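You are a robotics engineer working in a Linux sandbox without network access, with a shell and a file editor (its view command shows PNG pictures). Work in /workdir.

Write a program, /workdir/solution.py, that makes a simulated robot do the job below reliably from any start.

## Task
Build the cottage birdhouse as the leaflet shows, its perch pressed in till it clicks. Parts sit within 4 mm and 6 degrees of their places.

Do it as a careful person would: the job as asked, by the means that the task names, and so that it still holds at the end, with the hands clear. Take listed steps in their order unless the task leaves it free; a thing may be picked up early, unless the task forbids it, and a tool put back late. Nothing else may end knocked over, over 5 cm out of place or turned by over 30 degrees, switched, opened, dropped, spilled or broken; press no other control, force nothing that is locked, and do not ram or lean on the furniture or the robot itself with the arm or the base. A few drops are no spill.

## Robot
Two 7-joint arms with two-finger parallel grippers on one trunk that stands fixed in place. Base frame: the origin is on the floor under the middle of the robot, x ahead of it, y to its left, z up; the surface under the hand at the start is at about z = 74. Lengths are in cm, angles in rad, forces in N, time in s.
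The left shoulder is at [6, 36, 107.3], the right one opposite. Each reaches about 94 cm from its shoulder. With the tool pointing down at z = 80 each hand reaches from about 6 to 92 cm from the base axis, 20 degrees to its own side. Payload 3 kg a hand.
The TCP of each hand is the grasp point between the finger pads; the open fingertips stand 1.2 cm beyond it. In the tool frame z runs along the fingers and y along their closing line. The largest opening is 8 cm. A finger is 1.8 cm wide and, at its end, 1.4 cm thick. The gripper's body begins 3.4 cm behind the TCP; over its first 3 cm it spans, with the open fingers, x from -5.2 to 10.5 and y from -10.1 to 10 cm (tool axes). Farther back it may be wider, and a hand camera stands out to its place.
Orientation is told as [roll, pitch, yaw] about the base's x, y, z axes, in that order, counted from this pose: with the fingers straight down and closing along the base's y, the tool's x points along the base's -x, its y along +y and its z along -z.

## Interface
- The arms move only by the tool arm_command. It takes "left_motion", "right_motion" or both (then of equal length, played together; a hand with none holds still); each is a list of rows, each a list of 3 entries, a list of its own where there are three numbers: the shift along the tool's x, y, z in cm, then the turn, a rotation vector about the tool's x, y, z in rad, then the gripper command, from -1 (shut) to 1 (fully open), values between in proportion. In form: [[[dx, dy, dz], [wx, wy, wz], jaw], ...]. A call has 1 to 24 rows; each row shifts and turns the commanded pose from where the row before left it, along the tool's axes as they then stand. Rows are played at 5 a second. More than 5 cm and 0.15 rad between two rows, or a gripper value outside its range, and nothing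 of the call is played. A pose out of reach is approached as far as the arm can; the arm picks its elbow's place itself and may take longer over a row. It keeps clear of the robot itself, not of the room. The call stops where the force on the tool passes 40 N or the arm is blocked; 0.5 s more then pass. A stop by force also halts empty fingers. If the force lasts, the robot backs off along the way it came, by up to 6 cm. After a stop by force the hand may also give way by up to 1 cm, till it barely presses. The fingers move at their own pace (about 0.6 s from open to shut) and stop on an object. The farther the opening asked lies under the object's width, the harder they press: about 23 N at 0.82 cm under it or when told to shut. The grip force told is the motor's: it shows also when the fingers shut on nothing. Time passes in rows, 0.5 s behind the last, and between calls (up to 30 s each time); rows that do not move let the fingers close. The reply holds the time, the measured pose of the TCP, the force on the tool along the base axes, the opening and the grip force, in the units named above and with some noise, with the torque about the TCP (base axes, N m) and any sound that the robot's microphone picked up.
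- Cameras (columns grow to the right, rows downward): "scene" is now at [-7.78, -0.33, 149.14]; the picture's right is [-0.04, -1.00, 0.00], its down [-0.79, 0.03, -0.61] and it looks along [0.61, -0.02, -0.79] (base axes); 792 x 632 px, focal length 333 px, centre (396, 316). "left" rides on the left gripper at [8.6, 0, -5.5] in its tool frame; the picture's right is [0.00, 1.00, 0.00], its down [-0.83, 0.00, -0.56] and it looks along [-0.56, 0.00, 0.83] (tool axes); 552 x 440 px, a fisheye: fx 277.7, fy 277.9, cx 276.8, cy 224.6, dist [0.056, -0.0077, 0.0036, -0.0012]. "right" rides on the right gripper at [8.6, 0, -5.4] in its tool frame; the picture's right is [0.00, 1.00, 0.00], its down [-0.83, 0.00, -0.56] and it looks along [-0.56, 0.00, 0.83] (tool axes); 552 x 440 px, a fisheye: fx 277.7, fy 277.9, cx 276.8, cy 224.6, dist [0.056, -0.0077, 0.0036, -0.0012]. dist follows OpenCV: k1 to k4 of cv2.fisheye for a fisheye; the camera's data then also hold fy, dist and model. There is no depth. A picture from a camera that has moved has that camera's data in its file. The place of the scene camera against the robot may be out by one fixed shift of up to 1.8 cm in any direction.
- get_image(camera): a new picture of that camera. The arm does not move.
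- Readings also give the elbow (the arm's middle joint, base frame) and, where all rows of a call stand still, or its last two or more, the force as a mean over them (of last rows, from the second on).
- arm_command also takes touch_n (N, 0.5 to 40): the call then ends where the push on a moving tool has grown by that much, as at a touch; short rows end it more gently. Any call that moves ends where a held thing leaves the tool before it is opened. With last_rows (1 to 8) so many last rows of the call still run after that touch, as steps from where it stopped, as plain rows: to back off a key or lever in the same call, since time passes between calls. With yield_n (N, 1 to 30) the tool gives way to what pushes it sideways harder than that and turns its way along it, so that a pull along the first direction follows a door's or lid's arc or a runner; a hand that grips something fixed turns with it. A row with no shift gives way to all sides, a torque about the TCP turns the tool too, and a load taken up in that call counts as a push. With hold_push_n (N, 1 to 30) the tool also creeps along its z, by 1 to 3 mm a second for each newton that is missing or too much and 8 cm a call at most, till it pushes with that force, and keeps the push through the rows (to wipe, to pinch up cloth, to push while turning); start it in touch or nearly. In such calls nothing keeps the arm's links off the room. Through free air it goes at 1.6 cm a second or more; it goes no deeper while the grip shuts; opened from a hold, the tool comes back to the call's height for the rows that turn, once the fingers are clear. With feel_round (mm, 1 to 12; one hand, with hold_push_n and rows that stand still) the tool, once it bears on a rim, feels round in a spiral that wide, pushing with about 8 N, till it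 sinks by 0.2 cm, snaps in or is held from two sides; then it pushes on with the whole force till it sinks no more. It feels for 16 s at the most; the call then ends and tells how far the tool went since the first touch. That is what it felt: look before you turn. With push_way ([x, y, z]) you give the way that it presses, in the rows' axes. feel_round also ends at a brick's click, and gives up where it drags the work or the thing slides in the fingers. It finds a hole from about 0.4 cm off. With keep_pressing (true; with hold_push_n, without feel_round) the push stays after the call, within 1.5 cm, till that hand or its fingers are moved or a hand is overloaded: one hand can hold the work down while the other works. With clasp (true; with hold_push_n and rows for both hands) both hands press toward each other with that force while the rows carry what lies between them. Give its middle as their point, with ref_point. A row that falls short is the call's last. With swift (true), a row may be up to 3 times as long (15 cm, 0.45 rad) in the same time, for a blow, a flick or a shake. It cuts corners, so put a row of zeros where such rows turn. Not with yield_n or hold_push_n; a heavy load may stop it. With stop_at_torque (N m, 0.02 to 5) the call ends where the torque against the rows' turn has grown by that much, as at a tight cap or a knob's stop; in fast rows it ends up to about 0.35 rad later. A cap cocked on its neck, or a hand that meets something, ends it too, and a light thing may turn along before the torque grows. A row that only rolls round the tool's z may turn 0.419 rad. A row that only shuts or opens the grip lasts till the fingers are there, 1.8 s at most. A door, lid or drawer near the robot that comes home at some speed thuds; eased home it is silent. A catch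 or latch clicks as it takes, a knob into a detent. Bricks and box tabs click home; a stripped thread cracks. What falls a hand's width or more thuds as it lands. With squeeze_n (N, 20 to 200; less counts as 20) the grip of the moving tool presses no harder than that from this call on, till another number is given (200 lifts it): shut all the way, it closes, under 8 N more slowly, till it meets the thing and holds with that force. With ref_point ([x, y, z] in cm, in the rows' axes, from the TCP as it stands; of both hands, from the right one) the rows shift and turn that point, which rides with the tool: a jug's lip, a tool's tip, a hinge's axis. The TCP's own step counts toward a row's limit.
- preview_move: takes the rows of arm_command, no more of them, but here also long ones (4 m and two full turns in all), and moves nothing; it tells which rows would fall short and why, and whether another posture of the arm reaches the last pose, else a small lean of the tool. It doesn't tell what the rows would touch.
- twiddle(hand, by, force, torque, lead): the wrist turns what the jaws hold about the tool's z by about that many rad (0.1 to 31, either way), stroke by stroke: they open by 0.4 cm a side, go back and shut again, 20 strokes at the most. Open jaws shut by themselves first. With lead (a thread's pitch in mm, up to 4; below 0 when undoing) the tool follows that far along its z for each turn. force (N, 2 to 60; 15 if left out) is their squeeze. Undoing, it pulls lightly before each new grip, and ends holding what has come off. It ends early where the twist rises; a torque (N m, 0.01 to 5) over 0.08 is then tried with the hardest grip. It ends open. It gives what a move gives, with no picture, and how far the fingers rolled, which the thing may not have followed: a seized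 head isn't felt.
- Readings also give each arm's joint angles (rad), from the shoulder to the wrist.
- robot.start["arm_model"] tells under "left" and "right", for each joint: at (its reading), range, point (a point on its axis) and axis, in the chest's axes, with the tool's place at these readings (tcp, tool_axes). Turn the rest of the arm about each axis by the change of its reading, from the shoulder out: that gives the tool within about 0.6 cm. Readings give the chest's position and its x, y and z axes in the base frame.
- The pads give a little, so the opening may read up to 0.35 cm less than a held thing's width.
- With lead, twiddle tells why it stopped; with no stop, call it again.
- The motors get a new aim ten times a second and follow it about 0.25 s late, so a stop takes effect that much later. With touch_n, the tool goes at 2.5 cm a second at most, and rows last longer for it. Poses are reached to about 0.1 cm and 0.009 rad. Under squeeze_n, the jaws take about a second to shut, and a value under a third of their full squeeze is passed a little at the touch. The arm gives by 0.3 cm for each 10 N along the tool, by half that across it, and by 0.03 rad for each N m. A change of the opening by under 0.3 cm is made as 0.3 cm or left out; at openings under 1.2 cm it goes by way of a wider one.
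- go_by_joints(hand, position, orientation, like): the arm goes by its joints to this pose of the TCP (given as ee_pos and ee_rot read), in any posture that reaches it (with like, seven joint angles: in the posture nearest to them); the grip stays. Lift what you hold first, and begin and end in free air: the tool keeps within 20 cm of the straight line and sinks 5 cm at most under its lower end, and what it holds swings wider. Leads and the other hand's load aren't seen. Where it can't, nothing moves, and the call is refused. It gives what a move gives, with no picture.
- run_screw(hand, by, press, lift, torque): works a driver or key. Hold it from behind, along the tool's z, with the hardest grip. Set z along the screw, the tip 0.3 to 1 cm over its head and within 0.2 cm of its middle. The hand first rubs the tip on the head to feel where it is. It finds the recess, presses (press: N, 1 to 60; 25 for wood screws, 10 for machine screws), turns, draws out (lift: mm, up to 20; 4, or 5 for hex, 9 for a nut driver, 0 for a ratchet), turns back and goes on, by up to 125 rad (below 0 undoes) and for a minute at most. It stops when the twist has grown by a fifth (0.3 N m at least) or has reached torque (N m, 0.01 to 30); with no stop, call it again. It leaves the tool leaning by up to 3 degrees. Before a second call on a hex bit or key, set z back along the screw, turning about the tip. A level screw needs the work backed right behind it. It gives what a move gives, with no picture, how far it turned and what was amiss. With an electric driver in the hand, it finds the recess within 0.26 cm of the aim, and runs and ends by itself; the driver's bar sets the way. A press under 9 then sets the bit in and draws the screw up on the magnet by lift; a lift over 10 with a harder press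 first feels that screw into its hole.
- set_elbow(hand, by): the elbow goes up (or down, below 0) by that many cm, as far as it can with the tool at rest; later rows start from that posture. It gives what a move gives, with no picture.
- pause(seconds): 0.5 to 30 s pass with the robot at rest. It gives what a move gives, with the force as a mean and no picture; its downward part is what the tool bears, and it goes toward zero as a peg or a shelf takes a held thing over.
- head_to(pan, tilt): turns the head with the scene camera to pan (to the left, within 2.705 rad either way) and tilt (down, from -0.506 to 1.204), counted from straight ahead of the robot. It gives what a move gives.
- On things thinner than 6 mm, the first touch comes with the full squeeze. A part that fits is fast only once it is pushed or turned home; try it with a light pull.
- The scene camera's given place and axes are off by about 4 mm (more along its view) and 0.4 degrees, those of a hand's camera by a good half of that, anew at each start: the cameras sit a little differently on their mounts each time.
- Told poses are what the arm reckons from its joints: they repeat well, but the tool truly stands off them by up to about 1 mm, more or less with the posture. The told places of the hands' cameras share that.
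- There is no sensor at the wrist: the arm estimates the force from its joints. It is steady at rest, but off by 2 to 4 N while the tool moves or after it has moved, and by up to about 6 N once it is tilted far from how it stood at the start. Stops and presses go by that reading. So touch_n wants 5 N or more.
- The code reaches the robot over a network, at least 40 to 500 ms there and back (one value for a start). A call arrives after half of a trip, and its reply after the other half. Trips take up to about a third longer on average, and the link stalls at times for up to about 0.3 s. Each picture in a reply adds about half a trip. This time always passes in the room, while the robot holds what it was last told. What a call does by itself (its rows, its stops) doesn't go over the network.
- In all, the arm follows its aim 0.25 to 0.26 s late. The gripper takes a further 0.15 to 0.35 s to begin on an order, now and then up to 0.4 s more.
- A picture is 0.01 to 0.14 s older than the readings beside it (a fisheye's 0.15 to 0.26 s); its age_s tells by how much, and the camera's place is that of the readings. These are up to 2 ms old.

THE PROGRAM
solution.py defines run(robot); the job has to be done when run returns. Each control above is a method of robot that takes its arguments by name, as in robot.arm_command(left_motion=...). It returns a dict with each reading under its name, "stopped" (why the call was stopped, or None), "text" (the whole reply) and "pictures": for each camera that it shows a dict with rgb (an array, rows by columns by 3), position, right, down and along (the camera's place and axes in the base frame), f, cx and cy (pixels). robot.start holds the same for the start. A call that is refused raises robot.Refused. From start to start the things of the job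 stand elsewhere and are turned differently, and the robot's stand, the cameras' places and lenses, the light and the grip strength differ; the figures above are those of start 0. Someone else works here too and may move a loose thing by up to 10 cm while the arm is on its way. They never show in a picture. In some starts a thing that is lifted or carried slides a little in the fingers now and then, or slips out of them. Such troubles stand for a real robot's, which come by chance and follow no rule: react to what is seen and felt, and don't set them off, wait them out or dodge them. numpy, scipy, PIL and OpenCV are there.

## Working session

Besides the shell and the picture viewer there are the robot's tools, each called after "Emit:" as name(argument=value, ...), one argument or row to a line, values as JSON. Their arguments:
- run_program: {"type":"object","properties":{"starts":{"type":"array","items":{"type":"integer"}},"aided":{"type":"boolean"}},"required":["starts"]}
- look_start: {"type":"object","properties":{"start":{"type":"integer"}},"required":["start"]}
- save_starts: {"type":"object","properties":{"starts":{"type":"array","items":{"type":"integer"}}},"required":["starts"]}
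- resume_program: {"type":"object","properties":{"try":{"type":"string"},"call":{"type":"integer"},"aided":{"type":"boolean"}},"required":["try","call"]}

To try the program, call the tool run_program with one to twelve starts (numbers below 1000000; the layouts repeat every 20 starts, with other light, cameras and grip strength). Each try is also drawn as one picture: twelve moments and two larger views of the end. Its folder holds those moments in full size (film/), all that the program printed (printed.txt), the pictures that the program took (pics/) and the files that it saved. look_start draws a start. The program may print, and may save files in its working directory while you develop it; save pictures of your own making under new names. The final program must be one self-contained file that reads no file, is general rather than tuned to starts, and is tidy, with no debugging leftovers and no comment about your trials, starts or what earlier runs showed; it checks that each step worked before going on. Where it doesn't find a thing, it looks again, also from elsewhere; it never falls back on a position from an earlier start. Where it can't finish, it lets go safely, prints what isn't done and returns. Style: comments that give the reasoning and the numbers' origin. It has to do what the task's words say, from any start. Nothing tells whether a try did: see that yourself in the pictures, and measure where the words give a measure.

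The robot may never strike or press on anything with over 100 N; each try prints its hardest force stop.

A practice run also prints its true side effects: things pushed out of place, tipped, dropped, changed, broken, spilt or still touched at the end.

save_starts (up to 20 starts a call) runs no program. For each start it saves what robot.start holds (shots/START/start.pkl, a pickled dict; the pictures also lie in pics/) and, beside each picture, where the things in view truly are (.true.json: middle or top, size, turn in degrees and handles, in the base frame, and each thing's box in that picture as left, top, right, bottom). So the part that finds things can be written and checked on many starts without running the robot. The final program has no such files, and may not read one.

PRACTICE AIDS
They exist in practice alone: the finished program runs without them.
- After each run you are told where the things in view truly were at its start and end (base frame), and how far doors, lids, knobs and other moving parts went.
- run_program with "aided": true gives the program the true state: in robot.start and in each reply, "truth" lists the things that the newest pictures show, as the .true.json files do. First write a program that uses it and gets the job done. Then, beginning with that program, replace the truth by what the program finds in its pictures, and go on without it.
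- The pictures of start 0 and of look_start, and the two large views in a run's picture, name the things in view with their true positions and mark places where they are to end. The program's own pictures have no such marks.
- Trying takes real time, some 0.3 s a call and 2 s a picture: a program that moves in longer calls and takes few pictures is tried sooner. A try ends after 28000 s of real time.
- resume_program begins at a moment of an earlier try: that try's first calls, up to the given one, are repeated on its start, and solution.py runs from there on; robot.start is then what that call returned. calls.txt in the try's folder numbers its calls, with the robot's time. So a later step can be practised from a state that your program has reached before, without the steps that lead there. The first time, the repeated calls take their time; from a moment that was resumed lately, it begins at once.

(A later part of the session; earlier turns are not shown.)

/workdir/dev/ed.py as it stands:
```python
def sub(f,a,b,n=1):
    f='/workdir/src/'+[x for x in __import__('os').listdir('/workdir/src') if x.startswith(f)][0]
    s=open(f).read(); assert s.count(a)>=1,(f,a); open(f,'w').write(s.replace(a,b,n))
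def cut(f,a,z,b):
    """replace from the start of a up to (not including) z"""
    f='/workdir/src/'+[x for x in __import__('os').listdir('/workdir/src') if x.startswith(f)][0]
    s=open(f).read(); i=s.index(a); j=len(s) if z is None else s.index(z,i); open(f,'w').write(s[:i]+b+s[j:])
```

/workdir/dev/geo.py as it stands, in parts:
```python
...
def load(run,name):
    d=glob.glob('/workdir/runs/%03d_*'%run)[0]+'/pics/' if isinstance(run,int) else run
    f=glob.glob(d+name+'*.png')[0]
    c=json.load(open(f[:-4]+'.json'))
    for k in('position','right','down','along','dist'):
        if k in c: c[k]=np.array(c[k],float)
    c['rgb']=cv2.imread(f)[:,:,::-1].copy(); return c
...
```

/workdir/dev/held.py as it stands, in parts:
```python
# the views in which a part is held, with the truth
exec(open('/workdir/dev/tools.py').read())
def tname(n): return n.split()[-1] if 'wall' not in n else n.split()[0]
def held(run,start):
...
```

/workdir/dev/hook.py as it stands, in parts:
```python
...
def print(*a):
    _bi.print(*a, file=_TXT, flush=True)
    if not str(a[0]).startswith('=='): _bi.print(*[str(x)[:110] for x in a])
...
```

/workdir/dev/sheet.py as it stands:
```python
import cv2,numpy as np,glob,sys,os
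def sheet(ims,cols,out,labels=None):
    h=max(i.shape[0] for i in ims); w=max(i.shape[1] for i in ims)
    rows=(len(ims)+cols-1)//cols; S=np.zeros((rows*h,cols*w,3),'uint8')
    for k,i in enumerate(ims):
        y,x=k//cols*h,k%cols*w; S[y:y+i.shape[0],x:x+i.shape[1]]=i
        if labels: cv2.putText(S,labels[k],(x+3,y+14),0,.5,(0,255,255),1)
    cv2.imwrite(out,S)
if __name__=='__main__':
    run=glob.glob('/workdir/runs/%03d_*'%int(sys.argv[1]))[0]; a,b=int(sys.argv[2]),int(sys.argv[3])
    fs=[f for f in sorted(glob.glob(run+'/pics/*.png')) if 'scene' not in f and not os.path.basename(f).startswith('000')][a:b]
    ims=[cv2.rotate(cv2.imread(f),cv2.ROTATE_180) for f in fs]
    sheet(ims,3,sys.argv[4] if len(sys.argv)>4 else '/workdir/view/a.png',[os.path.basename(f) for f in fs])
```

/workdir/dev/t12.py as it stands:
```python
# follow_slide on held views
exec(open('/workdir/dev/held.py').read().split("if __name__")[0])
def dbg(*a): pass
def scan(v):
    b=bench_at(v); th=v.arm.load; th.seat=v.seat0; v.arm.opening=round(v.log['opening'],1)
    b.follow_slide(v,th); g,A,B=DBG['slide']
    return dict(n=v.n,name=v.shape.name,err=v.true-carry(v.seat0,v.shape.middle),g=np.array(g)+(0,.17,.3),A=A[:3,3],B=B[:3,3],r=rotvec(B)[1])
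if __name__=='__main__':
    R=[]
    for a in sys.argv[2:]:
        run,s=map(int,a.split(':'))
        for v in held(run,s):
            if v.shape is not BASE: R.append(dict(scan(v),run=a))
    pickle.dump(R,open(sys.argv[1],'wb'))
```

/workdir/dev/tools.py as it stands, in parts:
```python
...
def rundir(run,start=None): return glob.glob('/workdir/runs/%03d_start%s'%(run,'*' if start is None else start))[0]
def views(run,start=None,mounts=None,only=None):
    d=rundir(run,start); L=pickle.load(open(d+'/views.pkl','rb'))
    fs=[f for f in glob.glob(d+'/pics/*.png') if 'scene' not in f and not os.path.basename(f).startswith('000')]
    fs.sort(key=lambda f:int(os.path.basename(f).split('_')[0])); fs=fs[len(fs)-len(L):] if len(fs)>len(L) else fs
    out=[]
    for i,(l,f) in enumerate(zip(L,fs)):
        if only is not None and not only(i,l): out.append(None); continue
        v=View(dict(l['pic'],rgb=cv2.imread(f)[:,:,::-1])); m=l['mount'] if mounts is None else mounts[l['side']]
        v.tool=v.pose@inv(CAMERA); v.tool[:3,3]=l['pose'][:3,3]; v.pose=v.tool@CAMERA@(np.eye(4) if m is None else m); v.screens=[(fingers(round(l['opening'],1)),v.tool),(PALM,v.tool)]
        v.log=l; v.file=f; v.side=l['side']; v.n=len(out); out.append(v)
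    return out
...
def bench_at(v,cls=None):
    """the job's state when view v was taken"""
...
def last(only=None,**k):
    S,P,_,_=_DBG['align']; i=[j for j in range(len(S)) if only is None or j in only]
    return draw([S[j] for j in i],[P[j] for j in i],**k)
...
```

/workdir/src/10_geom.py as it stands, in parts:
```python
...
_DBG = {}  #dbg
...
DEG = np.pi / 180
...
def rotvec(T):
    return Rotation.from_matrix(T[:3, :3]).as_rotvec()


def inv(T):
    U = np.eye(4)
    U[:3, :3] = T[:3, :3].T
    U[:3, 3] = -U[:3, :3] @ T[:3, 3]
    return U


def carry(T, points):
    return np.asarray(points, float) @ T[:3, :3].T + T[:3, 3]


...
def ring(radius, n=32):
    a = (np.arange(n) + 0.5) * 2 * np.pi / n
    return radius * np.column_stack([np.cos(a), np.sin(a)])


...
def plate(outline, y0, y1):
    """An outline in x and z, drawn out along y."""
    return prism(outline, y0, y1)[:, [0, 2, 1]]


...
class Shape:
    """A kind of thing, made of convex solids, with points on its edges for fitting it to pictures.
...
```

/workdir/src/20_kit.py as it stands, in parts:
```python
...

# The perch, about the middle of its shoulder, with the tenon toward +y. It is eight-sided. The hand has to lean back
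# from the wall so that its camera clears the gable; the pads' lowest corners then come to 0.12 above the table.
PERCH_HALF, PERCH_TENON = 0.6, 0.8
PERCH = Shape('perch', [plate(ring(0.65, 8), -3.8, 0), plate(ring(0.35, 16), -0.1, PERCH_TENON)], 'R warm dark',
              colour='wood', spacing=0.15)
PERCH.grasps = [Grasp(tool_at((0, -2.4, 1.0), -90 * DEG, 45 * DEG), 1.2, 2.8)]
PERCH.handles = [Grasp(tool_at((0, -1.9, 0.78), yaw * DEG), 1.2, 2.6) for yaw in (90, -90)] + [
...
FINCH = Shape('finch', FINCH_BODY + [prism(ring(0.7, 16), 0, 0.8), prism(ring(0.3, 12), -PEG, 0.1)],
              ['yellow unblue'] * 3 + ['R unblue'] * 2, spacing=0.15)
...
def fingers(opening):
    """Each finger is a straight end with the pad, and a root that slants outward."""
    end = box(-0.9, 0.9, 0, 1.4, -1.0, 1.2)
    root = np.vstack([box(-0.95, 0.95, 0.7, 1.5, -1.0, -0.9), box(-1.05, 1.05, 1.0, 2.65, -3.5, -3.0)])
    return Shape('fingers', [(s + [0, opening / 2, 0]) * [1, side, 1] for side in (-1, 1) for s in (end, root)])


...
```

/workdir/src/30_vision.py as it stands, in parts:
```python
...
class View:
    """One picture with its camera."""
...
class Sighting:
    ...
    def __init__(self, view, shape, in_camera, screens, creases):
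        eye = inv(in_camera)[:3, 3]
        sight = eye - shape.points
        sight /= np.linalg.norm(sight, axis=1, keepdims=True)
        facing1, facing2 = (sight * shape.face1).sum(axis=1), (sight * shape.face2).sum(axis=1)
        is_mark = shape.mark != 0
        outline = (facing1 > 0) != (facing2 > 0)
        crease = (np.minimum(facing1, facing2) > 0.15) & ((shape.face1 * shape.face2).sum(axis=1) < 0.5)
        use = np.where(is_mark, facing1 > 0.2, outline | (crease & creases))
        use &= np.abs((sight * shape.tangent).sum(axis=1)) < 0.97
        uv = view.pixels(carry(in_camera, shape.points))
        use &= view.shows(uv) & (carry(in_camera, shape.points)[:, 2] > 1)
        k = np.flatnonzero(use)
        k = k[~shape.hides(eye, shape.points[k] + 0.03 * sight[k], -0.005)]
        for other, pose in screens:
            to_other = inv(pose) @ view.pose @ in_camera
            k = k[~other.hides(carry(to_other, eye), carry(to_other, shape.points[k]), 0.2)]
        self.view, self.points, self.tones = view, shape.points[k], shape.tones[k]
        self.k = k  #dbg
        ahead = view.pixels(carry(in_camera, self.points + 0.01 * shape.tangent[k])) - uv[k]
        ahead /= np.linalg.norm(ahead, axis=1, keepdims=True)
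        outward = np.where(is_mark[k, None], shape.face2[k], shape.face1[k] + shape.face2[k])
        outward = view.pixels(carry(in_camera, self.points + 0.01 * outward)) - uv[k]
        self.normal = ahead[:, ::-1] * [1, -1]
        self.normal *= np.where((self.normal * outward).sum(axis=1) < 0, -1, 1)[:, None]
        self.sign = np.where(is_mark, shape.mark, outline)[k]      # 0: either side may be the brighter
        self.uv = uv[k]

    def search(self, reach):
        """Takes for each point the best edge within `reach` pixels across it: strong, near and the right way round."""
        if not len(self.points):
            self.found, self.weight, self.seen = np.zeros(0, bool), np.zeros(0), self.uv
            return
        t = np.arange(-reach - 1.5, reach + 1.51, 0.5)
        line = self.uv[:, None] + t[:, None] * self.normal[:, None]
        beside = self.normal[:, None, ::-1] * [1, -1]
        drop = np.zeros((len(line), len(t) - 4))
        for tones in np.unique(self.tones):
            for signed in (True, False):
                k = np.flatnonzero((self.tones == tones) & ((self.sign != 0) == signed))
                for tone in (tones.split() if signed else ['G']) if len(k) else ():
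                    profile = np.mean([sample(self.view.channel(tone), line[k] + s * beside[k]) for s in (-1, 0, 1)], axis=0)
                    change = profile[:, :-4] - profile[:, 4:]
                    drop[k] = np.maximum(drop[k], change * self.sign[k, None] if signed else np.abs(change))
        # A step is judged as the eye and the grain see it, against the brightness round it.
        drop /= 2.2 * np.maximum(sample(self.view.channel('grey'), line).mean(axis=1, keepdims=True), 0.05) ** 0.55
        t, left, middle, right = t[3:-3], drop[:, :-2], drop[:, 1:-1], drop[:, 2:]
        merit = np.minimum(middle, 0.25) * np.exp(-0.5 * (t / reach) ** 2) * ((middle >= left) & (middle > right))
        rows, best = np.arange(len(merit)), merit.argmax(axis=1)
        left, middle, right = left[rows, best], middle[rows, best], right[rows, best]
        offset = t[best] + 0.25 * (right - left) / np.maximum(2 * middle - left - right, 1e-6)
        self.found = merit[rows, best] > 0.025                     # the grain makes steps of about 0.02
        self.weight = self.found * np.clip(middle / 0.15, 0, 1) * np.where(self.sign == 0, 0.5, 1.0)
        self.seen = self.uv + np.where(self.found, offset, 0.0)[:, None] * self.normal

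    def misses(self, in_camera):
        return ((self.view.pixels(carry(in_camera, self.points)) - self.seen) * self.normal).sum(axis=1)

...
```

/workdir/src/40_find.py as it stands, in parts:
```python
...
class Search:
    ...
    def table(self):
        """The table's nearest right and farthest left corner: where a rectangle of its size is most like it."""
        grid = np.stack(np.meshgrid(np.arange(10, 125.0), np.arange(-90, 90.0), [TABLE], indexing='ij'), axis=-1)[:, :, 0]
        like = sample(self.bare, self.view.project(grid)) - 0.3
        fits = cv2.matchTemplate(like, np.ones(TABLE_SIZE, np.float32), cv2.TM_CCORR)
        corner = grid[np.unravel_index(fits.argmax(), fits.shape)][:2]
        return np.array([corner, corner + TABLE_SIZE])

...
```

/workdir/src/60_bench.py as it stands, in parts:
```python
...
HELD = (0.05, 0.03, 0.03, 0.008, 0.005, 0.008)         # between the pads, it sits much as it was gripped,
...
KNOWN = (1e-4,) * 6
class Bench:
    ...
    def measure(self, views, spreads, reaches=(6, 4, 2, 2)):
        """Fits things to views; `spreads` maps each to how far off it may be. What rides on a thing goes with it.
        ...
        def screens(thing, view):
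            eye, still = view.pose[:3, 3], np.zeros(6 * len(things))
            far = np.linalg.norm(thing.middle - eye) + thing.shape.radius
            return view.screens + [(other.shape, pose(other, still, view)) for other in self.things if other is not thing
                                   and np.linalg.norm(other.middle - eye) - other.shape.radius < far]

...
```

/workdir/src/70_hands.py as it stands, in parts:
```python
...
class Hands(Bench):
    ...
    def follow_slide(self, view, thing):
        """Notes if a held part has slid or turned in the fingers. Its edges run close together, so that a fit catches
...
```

```bash
cd /workdir; cat > /tmp/e.py <<'EOF'
exec(open('/workdir/dev/ed.py').read())
cut('20',"PERCH = Shape('perch'","PERCH.grasps",'''PERCH = Shape('perch', [np.vstack([plate(ring(r, n), y0 + a, y1 - b), plate(ring(r - a - b, n), y0, y1)])
                        for r, n, y0, y1, a, b in ((0.65, 8, -3.8, 0, 0.16, 0), (0.35, 16, -0.1, PERCH_TENON, 0, 0.15))],
              'R warm dark', colour='wood', spacing=0.15)
''')
sub('20',"It is eight-sided. The hand has to lean back\n# from the wall so that its camera clears the gable; the pads' lowest corners then come to 0.12 above the table.","It is eight-sided, and both its ends are\n# chamfered. The hand has to lean back from the wall so that its camera clears the gable; the pads' lowest corners then\n# come to 0.12 above the table.")
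EOF
python3 /tmp/e.py; sed -i 's/g=np.array(g)+(0,.17,.3)/g=np.array(g)+(0,.19,.32)/' dev/t12.py
A=$(ls runs | grep -E '^0(26|28)' | sed 's/^0//; s/_start/:/'); B=$(ls runs | grep -E '^029' | sed 's/^0//; s/_start/:/'); time (python3 dev/t12.py /tmp/h1.pkl $A & python3 dev/t12.py /tmp/h2.pkl $B; wait)
cat > /tmp/r.py <<'EOF'
import pickle,numpy as np,collections
R=pickle.load(open('/tmp/h1.pkl','rb'))+pickle.load(open('/tmp/h2.pkl','rb'))
by=collections.defaultdict(list)
for r in R: by[r['name']].append(r)
for k,L in by.items():
    off=np.median([r['err'] for r in L],axis=0)
    for r in L: r['e']=r['err']-off
    still=[r for r in L if np.linalg.norm(r['e'])<.25]; mv=[r for r in L if np.linalg.norm(r['e'])>=.25]
    g=np.array([r['g'] for r in still])
    print(k,len(still),'kept',np.percentile(g[:,0],[0,10,50]).round(2),'gain slid',np.percentile(g[:,1]-g[:,0],[50,90,100]).round(2),'turned',np.percentile(g[:,2]-g[:,0],[50,90,100]).round(2))
    seen=set()
    for r in mv:
        key=(r['run'],tuple(r['e'].round(0)))
        if key in seen or k=='finch': continue
        seen.add(key); print('    ',r['run'],r['n'],r['e'].round(1),r['g'].round(2),r['A'].round(1),round(r['r'],2))
EOF
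python3 /tmp/r.py
```

```text
bash:  9554 Killed                     python3 dev/t12.py /tmp/h2.pkl $B

real	5m23.385s
user	2m40.454s
sys	0m59.127s
Traceback (most recent call last):
  File "/tmp/r.py", line 2, in <module>
    R=pickle.load(open('/tmp/h1.pkl','rb'))+pickle.load(open('/tmp/h2.pkl','rb'))
                                                        ~~~~^^^^^^^^^^^^^^^^^^^^
FileNotFoundError: [Errno 2] No such file or directory: '/tmp/h2.pkl'
```

```bash
cd /workdir; python3 - <<'EOF'
s=open('dev/tools.py').read()
s=s.replace("def views(run,start=None,mounts=None,only=None):","""_LOADED=[]
class LazyView(View):
    def __init__(s,pic,f):
        View.__init__(s,dict(pic,rgb=np.ones((2,2,3)))); s.file=f; del s.rgb,s.light
    def __getattr__(s,k):
        if k not in ('rgb','light'): raise AttributeError(k)
        s.rgb=cv2.imread(s.file)[:,:,::-1].astype(np.float32); s.light=(s.rgb/s.rgb.mean())**2.2; _LOADED.append(s)
        if len(_LOADED)>45:
            o=_LOADED.pop(0); del o.rgb,o.light; o.channels={}; o.search=None
        return s.__dict__[k]
def views(run,start=None,mounts=None,only=None):""")
s=s.replace("v=View(dict(l['pic'],rgb=cv2.imread(f)[:,:,::-1])); m=","v=LazyView(l['pic'],f); m=")
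open('dev/tools.py','w').write(s)
EOF
B=$(ls runs | grep -E '^029' | sed 's/^0//; s/_start/:/'); set -- $B; time (python3 dev/t12.py /tmp/h2.pkl ${@:1:6} & python3 dev/t12.py /tmp/h3.pkl ${@:7}; wait); sed -i "s#^R=pickle.*#R=sum([pickle.load(open(f'/tmp/h{k}.pkl','rb')) for k in (1,2,3)],[])#" /tmp/r.py; python3 /tmp/r.py
```

```text
corner post 172 kept [0.43 0.62 0.8 ] gain slid [0.05 0.19 0.4 ] turned [0.05 0.19 0.4 ]
     26:102 14 [-0.1  0.   1.6] [0.51 0.85 0.77] [-0.1 -0.   1.6] 0.01
     28:122 47 [ 0.  -0.1  2.5] [0.59 0.95 0.94] [-0.   0.   2.5] 0.0
     28:122 48 [ 0.1 -0.2  2.4] [0.51 0.82 0.87] [ 0.  -0.   2.4] 0.0
     28:122 52 [ 0.6 -0.   2.4] [0.44 0.61 0.87] [ 0.1 -0.   2.4] 0.08
     29:204 39 [-0.3  0.1 -0.1] [0.54 0.88 0.88] [-0.3  0.  -0. ] 0.01
     29:211 39 [-0.1 -0.   1.3] [0.56 0.87 0.87] [-0.1  0.   1.3] -0.01
     29:213 93 [-0.1 -0.   0.3] [0.62 0.82 0.86] [-0.1  0.   0.2] 0.0
gable wall 50 kept [0.56 0.69 0.84] gain slid [0.15 0.29 0.4 ] turned [0.15 0.29 0.39]
     26:107 32 [-0.3  0.  -0. ] [0.67 0.94 0.97] [-0.3 -0.  -0.1] 0.02
     26:123 36 [ 0.2 -0.   1.1] [0.46 0.92 0.98] [0.  0.  1.5] 0.02
     29:205 44 [-0. -0.  1.] [0.51 1.   1.  ] [0. 0. 1.] 0.0
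     29:213 97 [-3.5 -0.2  0.4] [0.23 0.33 0.47] [-0.  -0.   1.8] 0.02
     29:213 99 [-3.8 -0.4  0.2] [0.23 0.46 0.36] [ 0.3 -0.   0. ] -0.0
     29:213 106 [-4.6 -0.2 -0.3] [0.25 0.38 0.39] [0.3 0.  0. ] -0.0
     29:215 55 [0.6 0.  0. ] [0.64 0.75 0.76] [0.  0.  1.2] 0.04
nest plug 61 kept [0.52 0.56 0.72] gain slid [0.02 0.08 0.24] turned [0.   0.1  0.26]
     26:107 43 [-0.  -0.   0.3] [0.19 0.51 0.5 ] [-0.1  0.   0.3] -0.01
entrance wall 54 kept [0.6  0.69 0.79] gain slid [0.08 0.15 0.26] turned [0.08 0.14 0.26]
     29:200 62 [0.2 0.  0.1] [0.76 0.85 0.84] [ 0.  -0.   0.1] 0.01
seed cake 41 kept [0.67 0.72 0.8 ] gain slid [0.01 0.03 0.07] turned [-0.01  0.02  0.05]
     26:107 61 [ 0.  -0.   0.3] [0.28 0.56 0.63] [ 0.3 -0.   0.1] -0.03
picket fence 113 kept [0.53 0.6  0.71] gain slid [0.01 0.08 0.2 ] turned [0.02 0.09 0.21]
     26:117 12 [ 0.  -0.   0.3] [0.57 0.71 0.75] [-0.1  0.   0.2] -0.01
     26:122 10 [-0.1  0.   0.5] [0.43 0.67 0.69] [-0.   0.   0.5] -0.03
     26:122 11 [ 0.2 -0.1  1.1] [0.32 0.73 0.68] [0.2 0.  1.1] -0.03
     29:206 81 [0.1 0.  0.5] [0.39 0.83 0.83] [ 0.  -0.   0.5] -0.01
     29:208 82 [ 0.1 -0.   0.7] [0.36 0.68 0.71] [ 0.1 -0.   0.5] -0.02
     29:211 70 [0.  0.  0.4] [0.36 0.74 0.74] [-0.   0.   0.4] -0.01
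window wall 81 kept [0.62 0.71 0.83] gain slid [0.16 0.29 0.34] turned [0.15 0.26 0.34]
     26:123 60 [0.3 0.  0.1] [0.75 0.89 0.92] [0.2 0.  0. ] 0.0
     28:122 69 [-0.   0.   0.2] [0.74 1.   1.  ] [0.  0.  0.2] -0.01
     29:201 52 [ 0.1 -0.   1.8] [0.41 0.84 0.99] [0.1 0.  1.8] 0.01
     29:213 121 [-2.6  0.1 -0.2] [0.39 0.4  0.31] [0.  0.  2.5] -0.01
     29:213 125 [-4.3  0.  -1.9] [0.28 0.36 0.29] [-0.2  0.   1.9] 0.01
     29:216 56 [ 0.1  0.  -0.2] [0.85 0.91 0.94] [ 0.2 -0.  -0.2] 0.02
perch 74 kept [0.15 0.46 0.8 ] gain slid [0.13 0.37 0.71] turned [0.1  0.37 0.7 ]
     29:214 66 [ 0.2 -0.   0.1] [0.42 0.78 0.81] [ 0.3 -0.   0. ] -0.0
roof 34 kept [0.7  0.71 0.81] gain slid [0.03 0.13 0.17] turned [-0.01  0.03  0.11]
finch 191 kept [0.25 0.33 0.4 ] gain slid [0.06 0.12 0.17] turned [0.01 0.11 0.18]
real	2m16.098s
user	2m58.771s
sys	0m1.361s
```

```bash
cd /workdir; cat > /tmp/r2.py <<'EOF'
import pickle,numpy as np,collections
R=sum([pickle.load(open(f'/tmp/h{k}.pkl','rb')) for k in (1,2,3)],[])
by=collections.defaultdict(list)
for r in R: by[r['name']].append(r)
for k,L in by.items():
    if k=='finch': continue
    off=np.median([r['err'] for r in L],axis=0)
    for r in L: r['e']=r['err']-off
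    still=[r for r in L if np.linalg.norm(r['e'])<.25]
    e=np.array([r['e'] for r in still]); A=np.array([r['A'] for r in still]); g=np.array([r['g'][1]-r['g'][0] for r in still])
    ok=np.linalg.norm(A-e,axis=1)<.4; rms=lambda x:np.sqrt((x**2).mean(0)).round(2)
    print(k,'off',off.round(2),'kept rms',rms(e),'slid rms',rms((A-e)[ok]),'meanA',A[ok].mean(0).round(2),'false',[(r['run'],r['n'],round(x,2),round(r['A'][2],1)) for r,x,o in zip(still,g,ok) if not o and x>.08][:9])
EOF
python3 /tmp/r2.py | sed 's/np.float64//g'
```

```text
corner post off [-0.04 -0.01 -0.01] kept rms [0.09 0.04 0.07] slid rms [0.16 0.04 0.09] meanA [-0.14  0.01  0.05] false []
gable wall off [ 0.03 -0.03 -0.04] kept rms [0.1  0.04 0.06] slid rms [0.12 0.05 0.1 ] meanA [ 0.06  0.01 -0.02] false [('26:110', 37, (0.21), (0.6)), ('28:107', 51, (0.12), (0.5)), ('28:107', 52, (0.15), (0.8)), ('29:206', 52, (0.21), (1.1)), ('29:213', 116, (0.13), (0.8)), ('29:215', 51, (0.2), (1.1)), ('29:215', 52, (0.21), (1.1)), ('29:215', 53, (0.4), (1.2)), ('29:215', 54, (0.22), (1.5))]
nest plug off [0.01 0.   0.  ] kept rms [0.05 0.05 0.06] slid rms [0.09 0.05 0.08] meanA [-0.04  0.01  0.02] false []
entrance wall off [-0.04 -0.02 -0.02] kept rms [0.1  0.03 0.05] slid rms [0.16 0.04 0.12] meanA [-0.01 -0.   -0.02] false [('28:109', 65, (0.1), (-0.4)), ('28:122', 74, (0.12), (-0.5)), ('28:122', 75, (0.26), (-0.5)), ('29:203', 57, (0.17), (-0.5)), ('29:205', 57, (0.09), (0.1)), ('29:205', 58, (0.08), (0.1))]
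seed cake off [ 0.07 -0.    0.01] kept rms [0.06 0.04 0.03] slid rms [0.1  0.04 0.08] meanA [-0.04  0.    0.01] false []
picket fence off [-0.07 -0.   -0.02] kept rms [0.07 0.04 0.07] slid rms [0.13 0.05 0.07] meanA [-0.13  0.01  0.02] false []
window wall off [ 0.05  0.   -0.01] kept rms [0.09 0.04 0.09] slid rms [0.09 0.04 0.07] meanA [ 0.05 -0.   -0.01] false []
perch off [ 0.01 -0.    0.05] kept rms [0.09 0.04 0.08] slid rms [0.1  0.04 0.1 ] meanA [-0.02  0.    0.05] false [('28:107', 74, (0.31), (-0.2)), ('28:117', 69, (0.4), (-0.3)), ('28:122', 80, (0.2), (-0.4)), ('29:201', 80, (0.11), (-0.3)), ('29:203', 66, (0.71), (-0.4)), ('29:204', 74, (0.18), (-0.4)), ('29:206', 78, (0.14), (-0.4)), ('29:208', 69, (0.4), (-0.3)), ('29:208', 71, (0.2), (-0.2))]
roof off [ 0.06 -0.01  0.02] kept rms [0.05 0.05 0.04] slid rms [0.08 0.05 0.05] meanA [ 0.05  0.01 -0.  ] false []
```

```bash
cd /workdir; cat > /tmp/q.py <<'EOF'
exec(open('/workdir/dev/t12.py').read().split("if __name__=='__main__':\n    R=[]")[0])
top=[];bot=[]
for run,s,n in eval(sys.argv[1]):
    v=[v for v in held(run,s) if v.n==n][0]; b=bench_at(v); th=v.arm.load; th.seat=v.seat0; v.arm.opening=round(v.log['opening'],1)
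    th.local=th.seat; f=b.measure([v],{th:HELD})[th]; top.append(cv2.resize(last(k=380),(380,380)))
    b.follow_slide(v,th); g,A,B=DBG['slide']; th.local=A@v.seat0; b.measure([v],{th:KNOWN},(2,)); bot.append(cv2.resize(last(k=380),(380,380)))
    print(s,n,(v.true-carry(v.seat0,v.shape.middle)).round(2),np.round(g,2),A[:3,3].round(2))
cv2.imwrite('view/a.png',np.vstack([np.hstack(top),np.hstack(bot)]))
EOF
python3 /tmp/q.py "[(29,215,53),(29,206,52),(29,203,66),(28,117,69)]"
```

```text
215 53 [0.19 0.03 0.04] [0.56 0.76 0.63] [0.03 0.03 1.17]
206 52 [ 0.04  0.   -0.02] [0.77 0.8  0.61] [-0.02  0.02  1.15]
203 66 [-0.09  0.01 -0.09] [0.15 0.67 0.43] [ 0.44 -0.   -0.37]
117 69 [-0.03 -0.01  0.08] [0.55 0.76 0.64] [ 0.49 -0.   -0.35]
```

View /workdir/view/a.png

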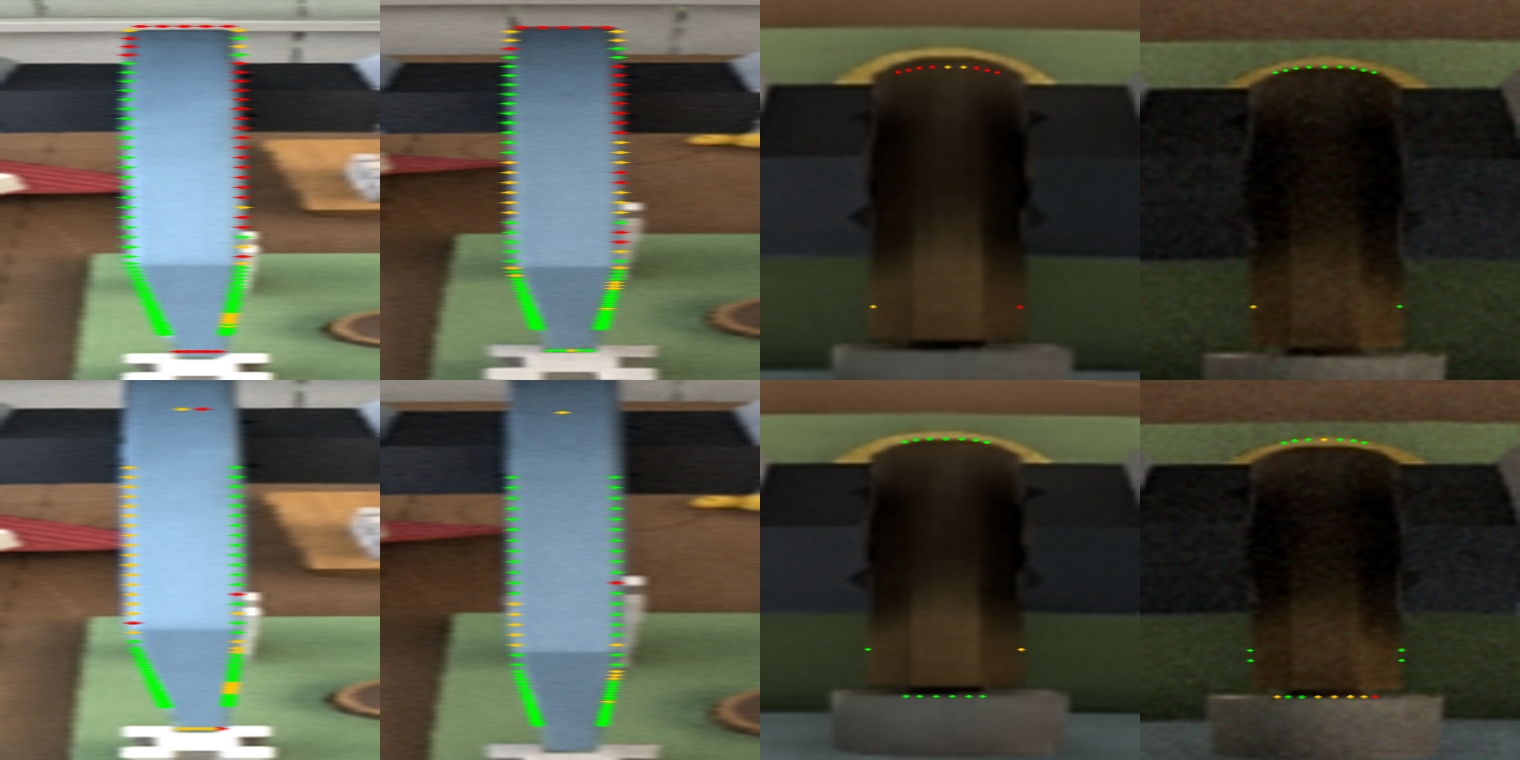

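```bash
cd /workdir; cp -r src /tmp/src_bak5; cat > /tmp/e.py <<'EOF'
exec(open('/workdir/dev/ed.py').read())
sub('30',"(shape.face1 * shape.face2).sum(axis=1) < 0.5)","(shape.face1 * shape.face2).sum(axis=1) < 0.7)")
sub('30',"        self.uv = uv[k]\n","""        self.uv = uv[k]
        # Misses are counted in pixels, but the models are good to 0.4 mm only, which close by is more than one.
        self.grain = np.maximum(_DBG.get('g', 0.04) * view.focal[0] / np.linalg.norm(self.points - eye, axis=1), 1.0)[:, None]
""")
sub('30',"line = self.uv[:, None] + t[:, None] * self.normal[:, None]","line = self.uv[:, None] + t[:, None] * (self.grain * self.normal)[:, None]")
sub('30',"[:, None] * self.normal\n\n    def misses","[:, None] * self.grain * self.normal\n\n    def misses")
sub('30',"- self.seen) * self.normal).sum(axis=1)","- self.seen) * self.normal / self.grain).sum(axis=1)")
sub('60',"""            return view.screens + [(other.shape""","""            # The ends of a held part show between the pads, so these get no margin on their inner sides.
            jaws = [(fingers(round(view.arm.opening + 0.4, 1)), view.tool)] if thing.holder is view.arm and view.arm else []
            return jaws + view.screens[len(jaws):] + [(other.shape""")
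EOF
python3 /tmp/e.py; cat > /tmp/held.sh <<'EOF'
cd /workdir; set -- $(ls runs | grep -E '^0(26|28|29)' | sed 's/^0//; s/_start/:/'); python3 dev/t12.py /tmp/h1.pkl ${@:1:12} & python3 dev/t12.py /tmp/h2.pkl ${@:13}; wait
EOF
sed -i 's/in (1,2,3)/in (1,2)/' /tmp/r.py /tmp/r2.py; sed -i 's/if v.shape is not BASE:/if v.shape not in (BASE,FINCH):/' dev/t12.py; time bash /tmp/held.sh; python3 /tmp/r.py;  python3 /tmp/r2.py | sed 's/np.float64//g'
```

```text
corner post 172 kept [0.5  0.65 0.82] gain slid [0.04 0.18 0.41] turned [0.04 0.18 0.42]
     26:102 14 [-0.1  0.   1.6] [0.54 0.89 0.76] [-0.1 -0.   1.6] -0.01
     28:122 47 [ 0.  -0.1  2.5] [0.58 0.95 0.95] [-0.   0.   2.5] 0.0
     28:122 48 [ 0.1 -0.2  2.4] [0.52 0.81 0.8 ] [ 0.  -0.   2.4] -0.0
     28:122 52 [ 0.6 -0.   2.4] [0.45 0.62 0.84] [ 0.2 -0.   2.3] 0.07
     29:204 39 [-0.3  0.1 -0.1] [0.53 0.89 0.88] [-0.3  0.  -0. ] 0.01
     29:211 39 [-0.1 -0.   1.3] [0.57 0.89 0.88] [-0.1  0.   1.3] -0.01
     29:213 93 [-0.1 -0.   0.3] [0.65 0.85 0.85] [-0.1  0.   0.3] 0.0
gable wall 50 kept [0.62 0.69 0.88] gain slid [0.1  0.24 0.35] turned [0.05 0.25 0.37]
     26:107 32 [-0.3  0.  -0. ] [0.66 0.97 0.88] [-0.1 -0.  -0.1] 0.01
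     26:123 36 [ 0.2 -0.   1.1] [0.51 0.95 0.92] [0.  0.  1.5] 0.02
     29:205 44 [-0. -0.  1.] [0.52 1.   1.  ] [0. 0. 1.] -0.0
     29:213 97 [-3.5 -0.2  0.4] [0.27 0.38 0.51] [ 0. -0.  3.] 0.04
     29:213 99 [-3.8 -0.4  0.2] [0.3  0.48 0.5 ] [ 0.3 -0.   0. ] 0.02
     29:213 106 [-4.6 -0.2 -0.3] [0.26 0.43 0.4 ] [0.3 0.  0. ] 0.0
     29:215 55 [0.6 0.  0. ] [0.74 0.78 0.74] [0.  0.  0.9] 0.04
nest plug 61 kept [0.54 0.56 0.7 ] gain slid [0.02 0.08 0.2 ] turned [0.02 0.09 0.17]
     26:107 43 [-0.  -0.   0.3] [0.18 0.51 0.51] [-0.1  0.   0.3] -0.01
entrance wall 54 kept [0.61 0.71 0.79] gain slid [0.08 0.17 0.32] turned [0.09 0.16 0.32]
     29:200 62 [0.2 0.  0.1] [0.72 0.8  0.86] [ 0.1 -0.  -0.2] -0.0
seed cake 41 kept [0.66 0.77 0.82] gain slid [0.01 0.04 0.09] turned [-0.    0.02  0.06]
     26:107 61 [ 0.  -0.   0.3] [0.19 0.55 0.51] [-0.  -0.   0.3] 0.0
picket fence 113 kept [0.53 0.62 0.72] gain slid [0.01 0.09 0.18] turned [0.01 0.09 0.2 ]
     26:117 12 [ 0.  -0.   0.3] [0.56 0.72 0.74] [-0.1  0.   0.2] -0.01
     26:122 10 [-0.1  0.   0.5] [0.42 0.68 0.74] [-0.1  0.   0.5] -0.02
     26:122 11 [ 0.2 -0.1  1.1] [0.31 0.72 0.71] [0.2 0.  1.1] -0.02
     29:206 81 [0.1 0.  0.5] [0.43 0.83 0.83] [ 0.  -0.   0.5] -0.01
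     29:208 82 [ 0.1 -0.   0.7] [0.37 0.71 0.73] [ 0.1 -0.   0.5] -0.02
     29:211 70 [0.  0.  0.4] [0.35 0.73 0.74] [-0.   0.   0.4] -0.01
window wall 81 kept [0.63 0.7  0.83] gain slid [0.16 0.27 0.36] turned [0.17 0.3  0.36]
     26:123 60 [0.3 0.  0.1] [0.81 0.95 0.96] [0.3 0.  0. ] 0.0
     28:122 69 [-0.   0.   0.2] [0.75 1.   1.  ] [0.  0.  0.2] -0.01
     29:201 52 [ 0.1 -0.   1.8] [0.4  0.88 1.  ] [0.  0.  1.9] 0.01
     29:213 121 [-2.6  0.1 -0.2] [0.37 0.49 0.84] [-0.3 -0.  -0. ] -0.04
     29:213 125 [-4.3  0.  -1.9] [0.42 0.51 0.5 ] [-0.3  0.  -0. ] -0.01
     29:216 56 [ 0.1  0.  -0.2] [0.85 0.97 1.  ] [ 0.2 -0.  -0.2] 0.01
perch 74 kept [0.12 0.53 0.73] gain slid [0.13 0.28 0.77] turned [0.11 0.3  0.73]
     29:214 66 [ 0.2 -0.   0.1] [0.35 0.78 0.69] [ 0.1 -0.   0.2] 0.0
roof 34 kept [0.7  0.72 0.85] gain slid [0.   0.09 0.16] turned [-0.06  0.1   0.15]
corner post off [-0.04 -0.01 -0.01] kept rms [0.09 0.04 0.07] slid rms [0.15 0.04 0.08] meanA [-0.14  0.01  0.05] false []
gable wall off [ 0.03 -0.03 -0.04] kept rms [0.1  0.04 0.06] slid rms [0.09 0.05 0.08] meanA [ 0.04  0.02 -0.03] false [('26:102', 24, (0.21), (0.6)), ('29:215', 54, (0.2), (0.2))]
nest plug off [0.01 0.   0.  ] kept rms [0.05 0.05 0.06] slid rms [0.07 0.05 0.09] meanA [ 0.01  0.01 -0.04] false []
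entrance wall off [-0.04 -0.02 -0.02] kept rms [0.1  0.03 0.05] slid rms [0.1  0.04 0.09] meanA [-0.    0.   -0.05] false [('28:109', 60, (0.16), (-0.5)), ('28:109', 62, (0.19), (-0.6)), ('29:205', 57, (0.11), (0.1)), ('29:205', 58, (0.09), (0.1))]
seed cake off [ 0.07 -0.    0.01] kept rms [0.06 0.04 0.03] slid rms [0.09 0.04 0.08] meanA [-0.02  0.   -0.  ] false []
picket fence off [-0.07 -0.   -0.02] kept rms [0.07 0.04 0.07] slid rms [0.14 0.05 0.08] meanA [-0.14  0.01  0.03] false []
window wall off [ 0.05  0.   -0.01] kept rms [0.09 0.04 0.09] slid rms [0.1  0.04 0.09] meanA [ 0.05 -0.   -0.03] false [('29:206', 58, (0.12), (0.1)), ('29:206', 59, (0.12), (0.1))]
perch off [ 0.01 -0.    0.05] kept rms [0.09 0.04 0.08] slid rms [0.13 0.03 0.12] meanA [-0.01  0.    0.05] false [('28:107', 74, (0.14), (-0.1)), ('28:110', 64, (0.68), (-0.3)), ('28:117', 69, (0.12), (-0.3)), ('29:211', 63, (0.13), (-0.3)), ('29:216', 80, (0.22), (-0.1))]
roof off [ 0.06 -0.01  0.02] kept rms [0.05 0.05 0.04] slid rms [0.07 0.05 0.11] meanA [0.04 0.01 0.02] false []
real	1m58.096s
user	3m9.544s
sys	0m1.086s
```

```bash
cd /workdir; cat > /tmp/pokes.py <<'EOF'
import glob,re,collections,sys
R=collections.defaultdict(list)
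for f in sorted(sum([glob.glob('runs/%s_*/log.txt'%r) for r in sys.argv[1:]],[])):
    step=None;L=[]
    for l in open(f):
        if l.startswith('=='):
            step=re.sub(r' \d$','',l[3:].split(' call')[0]);L=[]
        m=re.search(r'\. left (-?[\d.]+)',l)
        if m: L.append(float(m[1]))
        if '. rel ' in l:
            n=sum(x>=.55 for x in L); R[step].append((n,f.split('start')[1][:3])); L=[]
for k,v in R.items(): print(k,len(v),[f'{s}:{n}' for n,s in v if n])
EOF
python3 /tmp/pokes.py 028 029; grep -E "left|slid|rel|==|finch" runs/029_start201/log.txt | sed -n '/== finch/,$p' | cut -c1-150 | head -50
```

```text
seed cake 18 []
nest plug 18 []
corner post 72 ['109:1', '110:2', '117:1', '122:3', '200:1', '204:1', '216:3']
gable wall 17 []
window wall 32 ['122:1', '201:8', '206:2', '208:1', '211:1', '216:4']
entrance wall 16 ['109:1', '205:2']
picket fence 32 ['109:1', '112:2', '117:3', '122:3', '122:7', '200:3', '201:1', '206:1', '208:3', '211:1', '216:3']
roof 16 []
finch 15 ['112:1', '122:2', '205:2']
== finch call 631 clock 1140.4 1191.3 cpu 93
   . plan finch right 4.4 1 [31.776 -8.443 75.35 ] 24 0
   . locate 95 finch 0.75 0.93 [1.68 1.12 1.12 1.38] True
   . width finch 4.68 [-0.8  1.6  0.9] 34.4
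   . locate 96 finch 0.76 0.92 [1.68 1.19 1.15 1.37] True
   . plan finch right 2.3 0 [ 43.201 -26.861  75.596] 0 150
   . locate 97 finch 0.86 0.97 [1.84 1.25 1.13 1.32] True
   . width finch 4.72 [-2.2  0.4  2.7] 34.4
   . fit 98 | finch 0.75 -0.02 0.01 -0.00 r -3 0 3 | base 0.00 -0.01 0.01 -0.02 r 0 0 0 | roof 0.82 -0.00 -0.00 -0.02 r 0 0 0
   . fit 99 | finch 0.40 -0.01 0.01 -0.00 r 0 0 -1 | base 0.00 -0.01 0.00 -0.03 r 0 0 0 | roof 0.75 -0.00 -0.00 -0.03 r 0 0 0
   . left 1.49 [-3.2  0.5  2.6]
   . fit 100 | finch 0.32 0.00 0.01 0.00 r 0 0 -1 | base 0.00 -0.01 -0.00 -0.05 r 1 0 1 | roof 0.69 0.00 -0.00 -0.05 r 0 4 2
   . fit 101 | finch 0.32 0.05 -0.02 0.02 r 5 0 -3 | base 0.00 -0.01 -0.00 -0.05 r 2 0 1 | roof 0.71 0.00 -0.00 -0.05 r 0 5 3
   . left 1.6 [-1.7  0.   2. ]
   . fit 102 | finch 0.32 0.01 0.01 0.00 r 0 0 -1 | base 0.00 -0.04 0.09 -0.01 r 0 0 2 | roof 0.42 -0.00 -0.00 -0.01 r 0 0 0
   . left 1.45 [-3.2  1.3  1.7]
   . fit 103 | finch 0.28 0.01 0.01 0.00 r 0 0 0 | base 0.00 -0.00 -0.00 -0.06 r 2 0 1 | roof 0.69 0.00 -0.00 -0.06 r 0 5 2
   . left 1.47 [-2.1  1.3  2.2]
   . fit 104 | finch 0.32 0.04 -0.02 0.02 r 4 0 -3 | base 0.00 -0.01 0.01 -0.03 r 0 0 0 | roof 0.76 -0.00 -0.00 -0.03 r 0 0 0
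   . fit 105 | finch 0.34 0.01 0.03 0.00 r -4 0 2 | base 0.00 -0.01 0.00 -0.06 r 2 0 1 | roof 0.69 0.00 -0.00 -0.06 r 0 4 2
   . fit 106 | finch 0.36 0.01 -0.02 0.00 r 5 0 -4 | base 0.00 -0.01 0.01 -0.06 r 2 0 1 | roof 0.71 0.00 -0.00 -0.06 r 0 4 2
   . left 1.56 [-3.2  0.2  2.8]
   . fit 107 | finch 0.26 0.01 0.01 0.00 r 0 0 -1 | base 0.00 -0.01 -0.00 -0.05 r 2 0 1 | roof 0.72 0.00 -0.00 -0.05 r 0 5 2
   . fit 108 | finch 0.29 0.04 0.00 0.02 r 0 0 0 | base 0.00 -0.01 -0.00 -0.05 r 2 0 1 | roof 0.70 0.00 -0.00 -0.05 r 0 5 3
   . left 1.63 [-4.3  0.6  3.5]
   . fit 109 | finch 0.34 0.01 0.01 0.01 r 0 0 0 | base 0.00 -0.01 0.00 -0.05 r 2 0 1 | roof 0.71 0.00 -0.00 -0.05 r 0 4 2
   . fit 110 | finch 0.33 0.00 0.01 0.00 r 0 0 0 | base 0.00 -0.00 -0.00 -0.05 r 2 0 0 | roof 0.68 0.00 -0.00 -0.05 r 0 4 2
   . left 1.49 [-4.5 -0.6  2.3]
   . fit 111 | finch 0.31 0.01 0.02 0.00 r 0 0 -1 | base 0.00 -0.06 0.11 0.00 r 0 0 3 | roof 0.47 -0.00 -0.00 0.00 r 0 0 1
   . fit 112 | finch 0.33 0.02 0.01 0.01 r 0 0 0 | base 0.00 -0.01 -0.01 -0.02 r 0 0 0 | roof 0.76 0.00 -0.00 -0.02 r 0 0 1
   . fit 113 | finch 0.40 0.03 -0.01 0.01 r 3 0 -2 | base 0.00 -0.01 0.01 -0.03 r 0 0 0 | roof 0.76 -0.00 -0.00 -0.03 r 0 0 0
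   . left 1.47 [-4.6  0.8  2.2]
   . fit 114 | finch 0.36 0.00 0.01 0.00 r 1 0 -1 | base 0.00 -0.05 0.12 -0.01 r 0 0 3 | roof 0.45 -0.00 -0.00 -0.01 r 0 0 1
   . fit 115 | finch 0.44 0.09 -0.02 0.04 r 5 1 -3 | base 0.00 -0.01 0.00 -0.03 r 0 0 0 | roof 0.76 -0.00 -0.00 -0.03 r 0 0 1
   . fit 116 | finch 0.36 0.00 0.03 0.00 r -4 0 2 | base 0.00 -0.06 0.13 0.00 r 0 0 4 | roof 0.41 -0.00 -0.00 0.00 r 0 0 1
   . fit 117 | finch 0.44 0.08 -0.01 0.04 r 4 1 -2 | base 0.00 0.04 -0.15 -0.02 r 0 0 0 | roof 0.78 0.00 0.00 -0.02 r 0 0 5
   . fit 118 | finch 0.33 0.01 0.03 0.00 r -4 0 2 | base 0.00 -0.01 0.02 -0.06 r 2 0 1 | roof 0.73 -0.00 -0.00 -0.06 r 0 5 3
finch: the finch will not line up
== finch call 748 clock 1194.0 1354.1 cpu 104
   . fit 119 | finch 0.42 0.00 0.01 0.00 r 0 0 0 | base 0.00 -0.00 0.01 -0.02 r 0 0 0 | roof 0.84 -0.00 -0.00 -0.02 r 0 0 0
   . fit 120 | finch 0.38 0.04 -0.01 0.02 r 2 0 -1 | base 0.00 -0.01 0.01 -0.03 r 0 0 0 | roof 0.75 -0.00 -0.00 -0.03 r 0 0 0
   . left 1.48 [-3.2  0.9  3.3]
   . fit 121 | finch 0.33 0.02 -0.01 0.01 r 3 0 -2 | base 0.00 -0.01 0.01 -0.06 r 1 0 1 | roof 0.68 -0.00 -0.00 -0.06 r 0 4 2
   . fit 122 | finch 0.34 0.02 -0.01 0.02 r 2 0 0 | base 0.00 -0.01 -0.00 -0.05 r 1 0 1 | roof 0.69 0.00 -0.00 -0.05 r 0 4 2
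   . left 1.5 [-3.4  0.8  2.4]
   . fit 123 | finch 0.34 0.03 -0.01 0.01 r 2 0 -1 | base 0.00 -0.00 -0.00 -0.06 r 2 0 1 | roof 0.68 0.00 0.00 -0.06 r 0 4 2
   . left 1.5 [-3.2  1.3  1.9]
   . fit 124 | finch 0.35 0.03 -0.01 0.02 r 2 0 -1 | base 0.00 -0.01 -0.00 -0.05 r 1 0 1 | roof 0.68 0.00 -0.00 -0.05 r 0 4 2
   . left 1.49 [-4.4  0.7  2.1]
   . fit 125 | finch 0.33 0.01 -0.01 0.01 r 3 0 -2 | base 0.00 -0.01 0.01 -0.05 r 2 0 1 | roof 0.71 -0.00 -0.00 -0.05 r 0 5 3
```

```bash
cd /workdir; cat > /tmp/q.py <<'EOF'
exec(open('/workdir/dev/t12.py').read().split("if __name__=='__main__':\n    R=[]")[0])
top=[];bot=[]
for run,s,n in eval(sys.argv[1]):
    H=[v for v in held(run,s) if v.shape is FINCH]; v=H[n]; b=bench_at(v); th=v.arm.load; th.seat=v.seat0; v.arm.opening=round(v.log['opening'],1)
    th.local=th.seat; f=b.measure([v],{th:HELD})[th]; top.append(cv2.resize(last(k=380),(380,380)))
    g=b.measure([v],{th:(.2,.2,.2,.1,.02,.1)},(14,9,5,3,2))[th]; bot.append(cv2.resize(last(k=380),(380,380)))
    t=[t for t in v.log['truth'] if 'finch' in t['name']][0]; P=v.tool@g[1]
    print(s,v.n,round(f[0],2),round(g[0],2),(inv(v.seat0)@g[1])[:3,3].round(2),(rotvec(inv(v.seat0)@g[1])/DEG).round(0),'true tilt',t['tilt'],'fit',round(np.arccos(P[2,2])/DEG),(carry(P,(-.1,0,1.4))-t['centre']).round(2))
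cv2.imwrite('view/a.png',np.vstack([np.hstack(top),np.hstack(bot)]))
EOF
python3 /tmp/q.py "[(29,201,0),(29,201,1),(29,200,1),(29,204,1)]"
```

```text
201 98 0.77 0.74 [ 0.04 -0.11  0.04] [ 0. -0. -1.] true tilt 1 fit 0 [-0.24 -0.23 -0.03]
201 99 0.46 0.52 [ 0.05  0.12 -0.19] [-0. -2. -1.] true tilt 7 fit 1 [ 0.17 -0.21  0.09]
200 90 0.72 0.72 [ 0.02 -0.06 -0.04] [ 0. -0. -2.] true tilt 1 fit 0 [-0.2  -0.2  -0.03]
204 90 0.37 0.31 [ 0.01 -0.07  0.04] [ 0. -1. -1.] true tilt 5 fit 1 [-0.28 -0.31  0.89]
```

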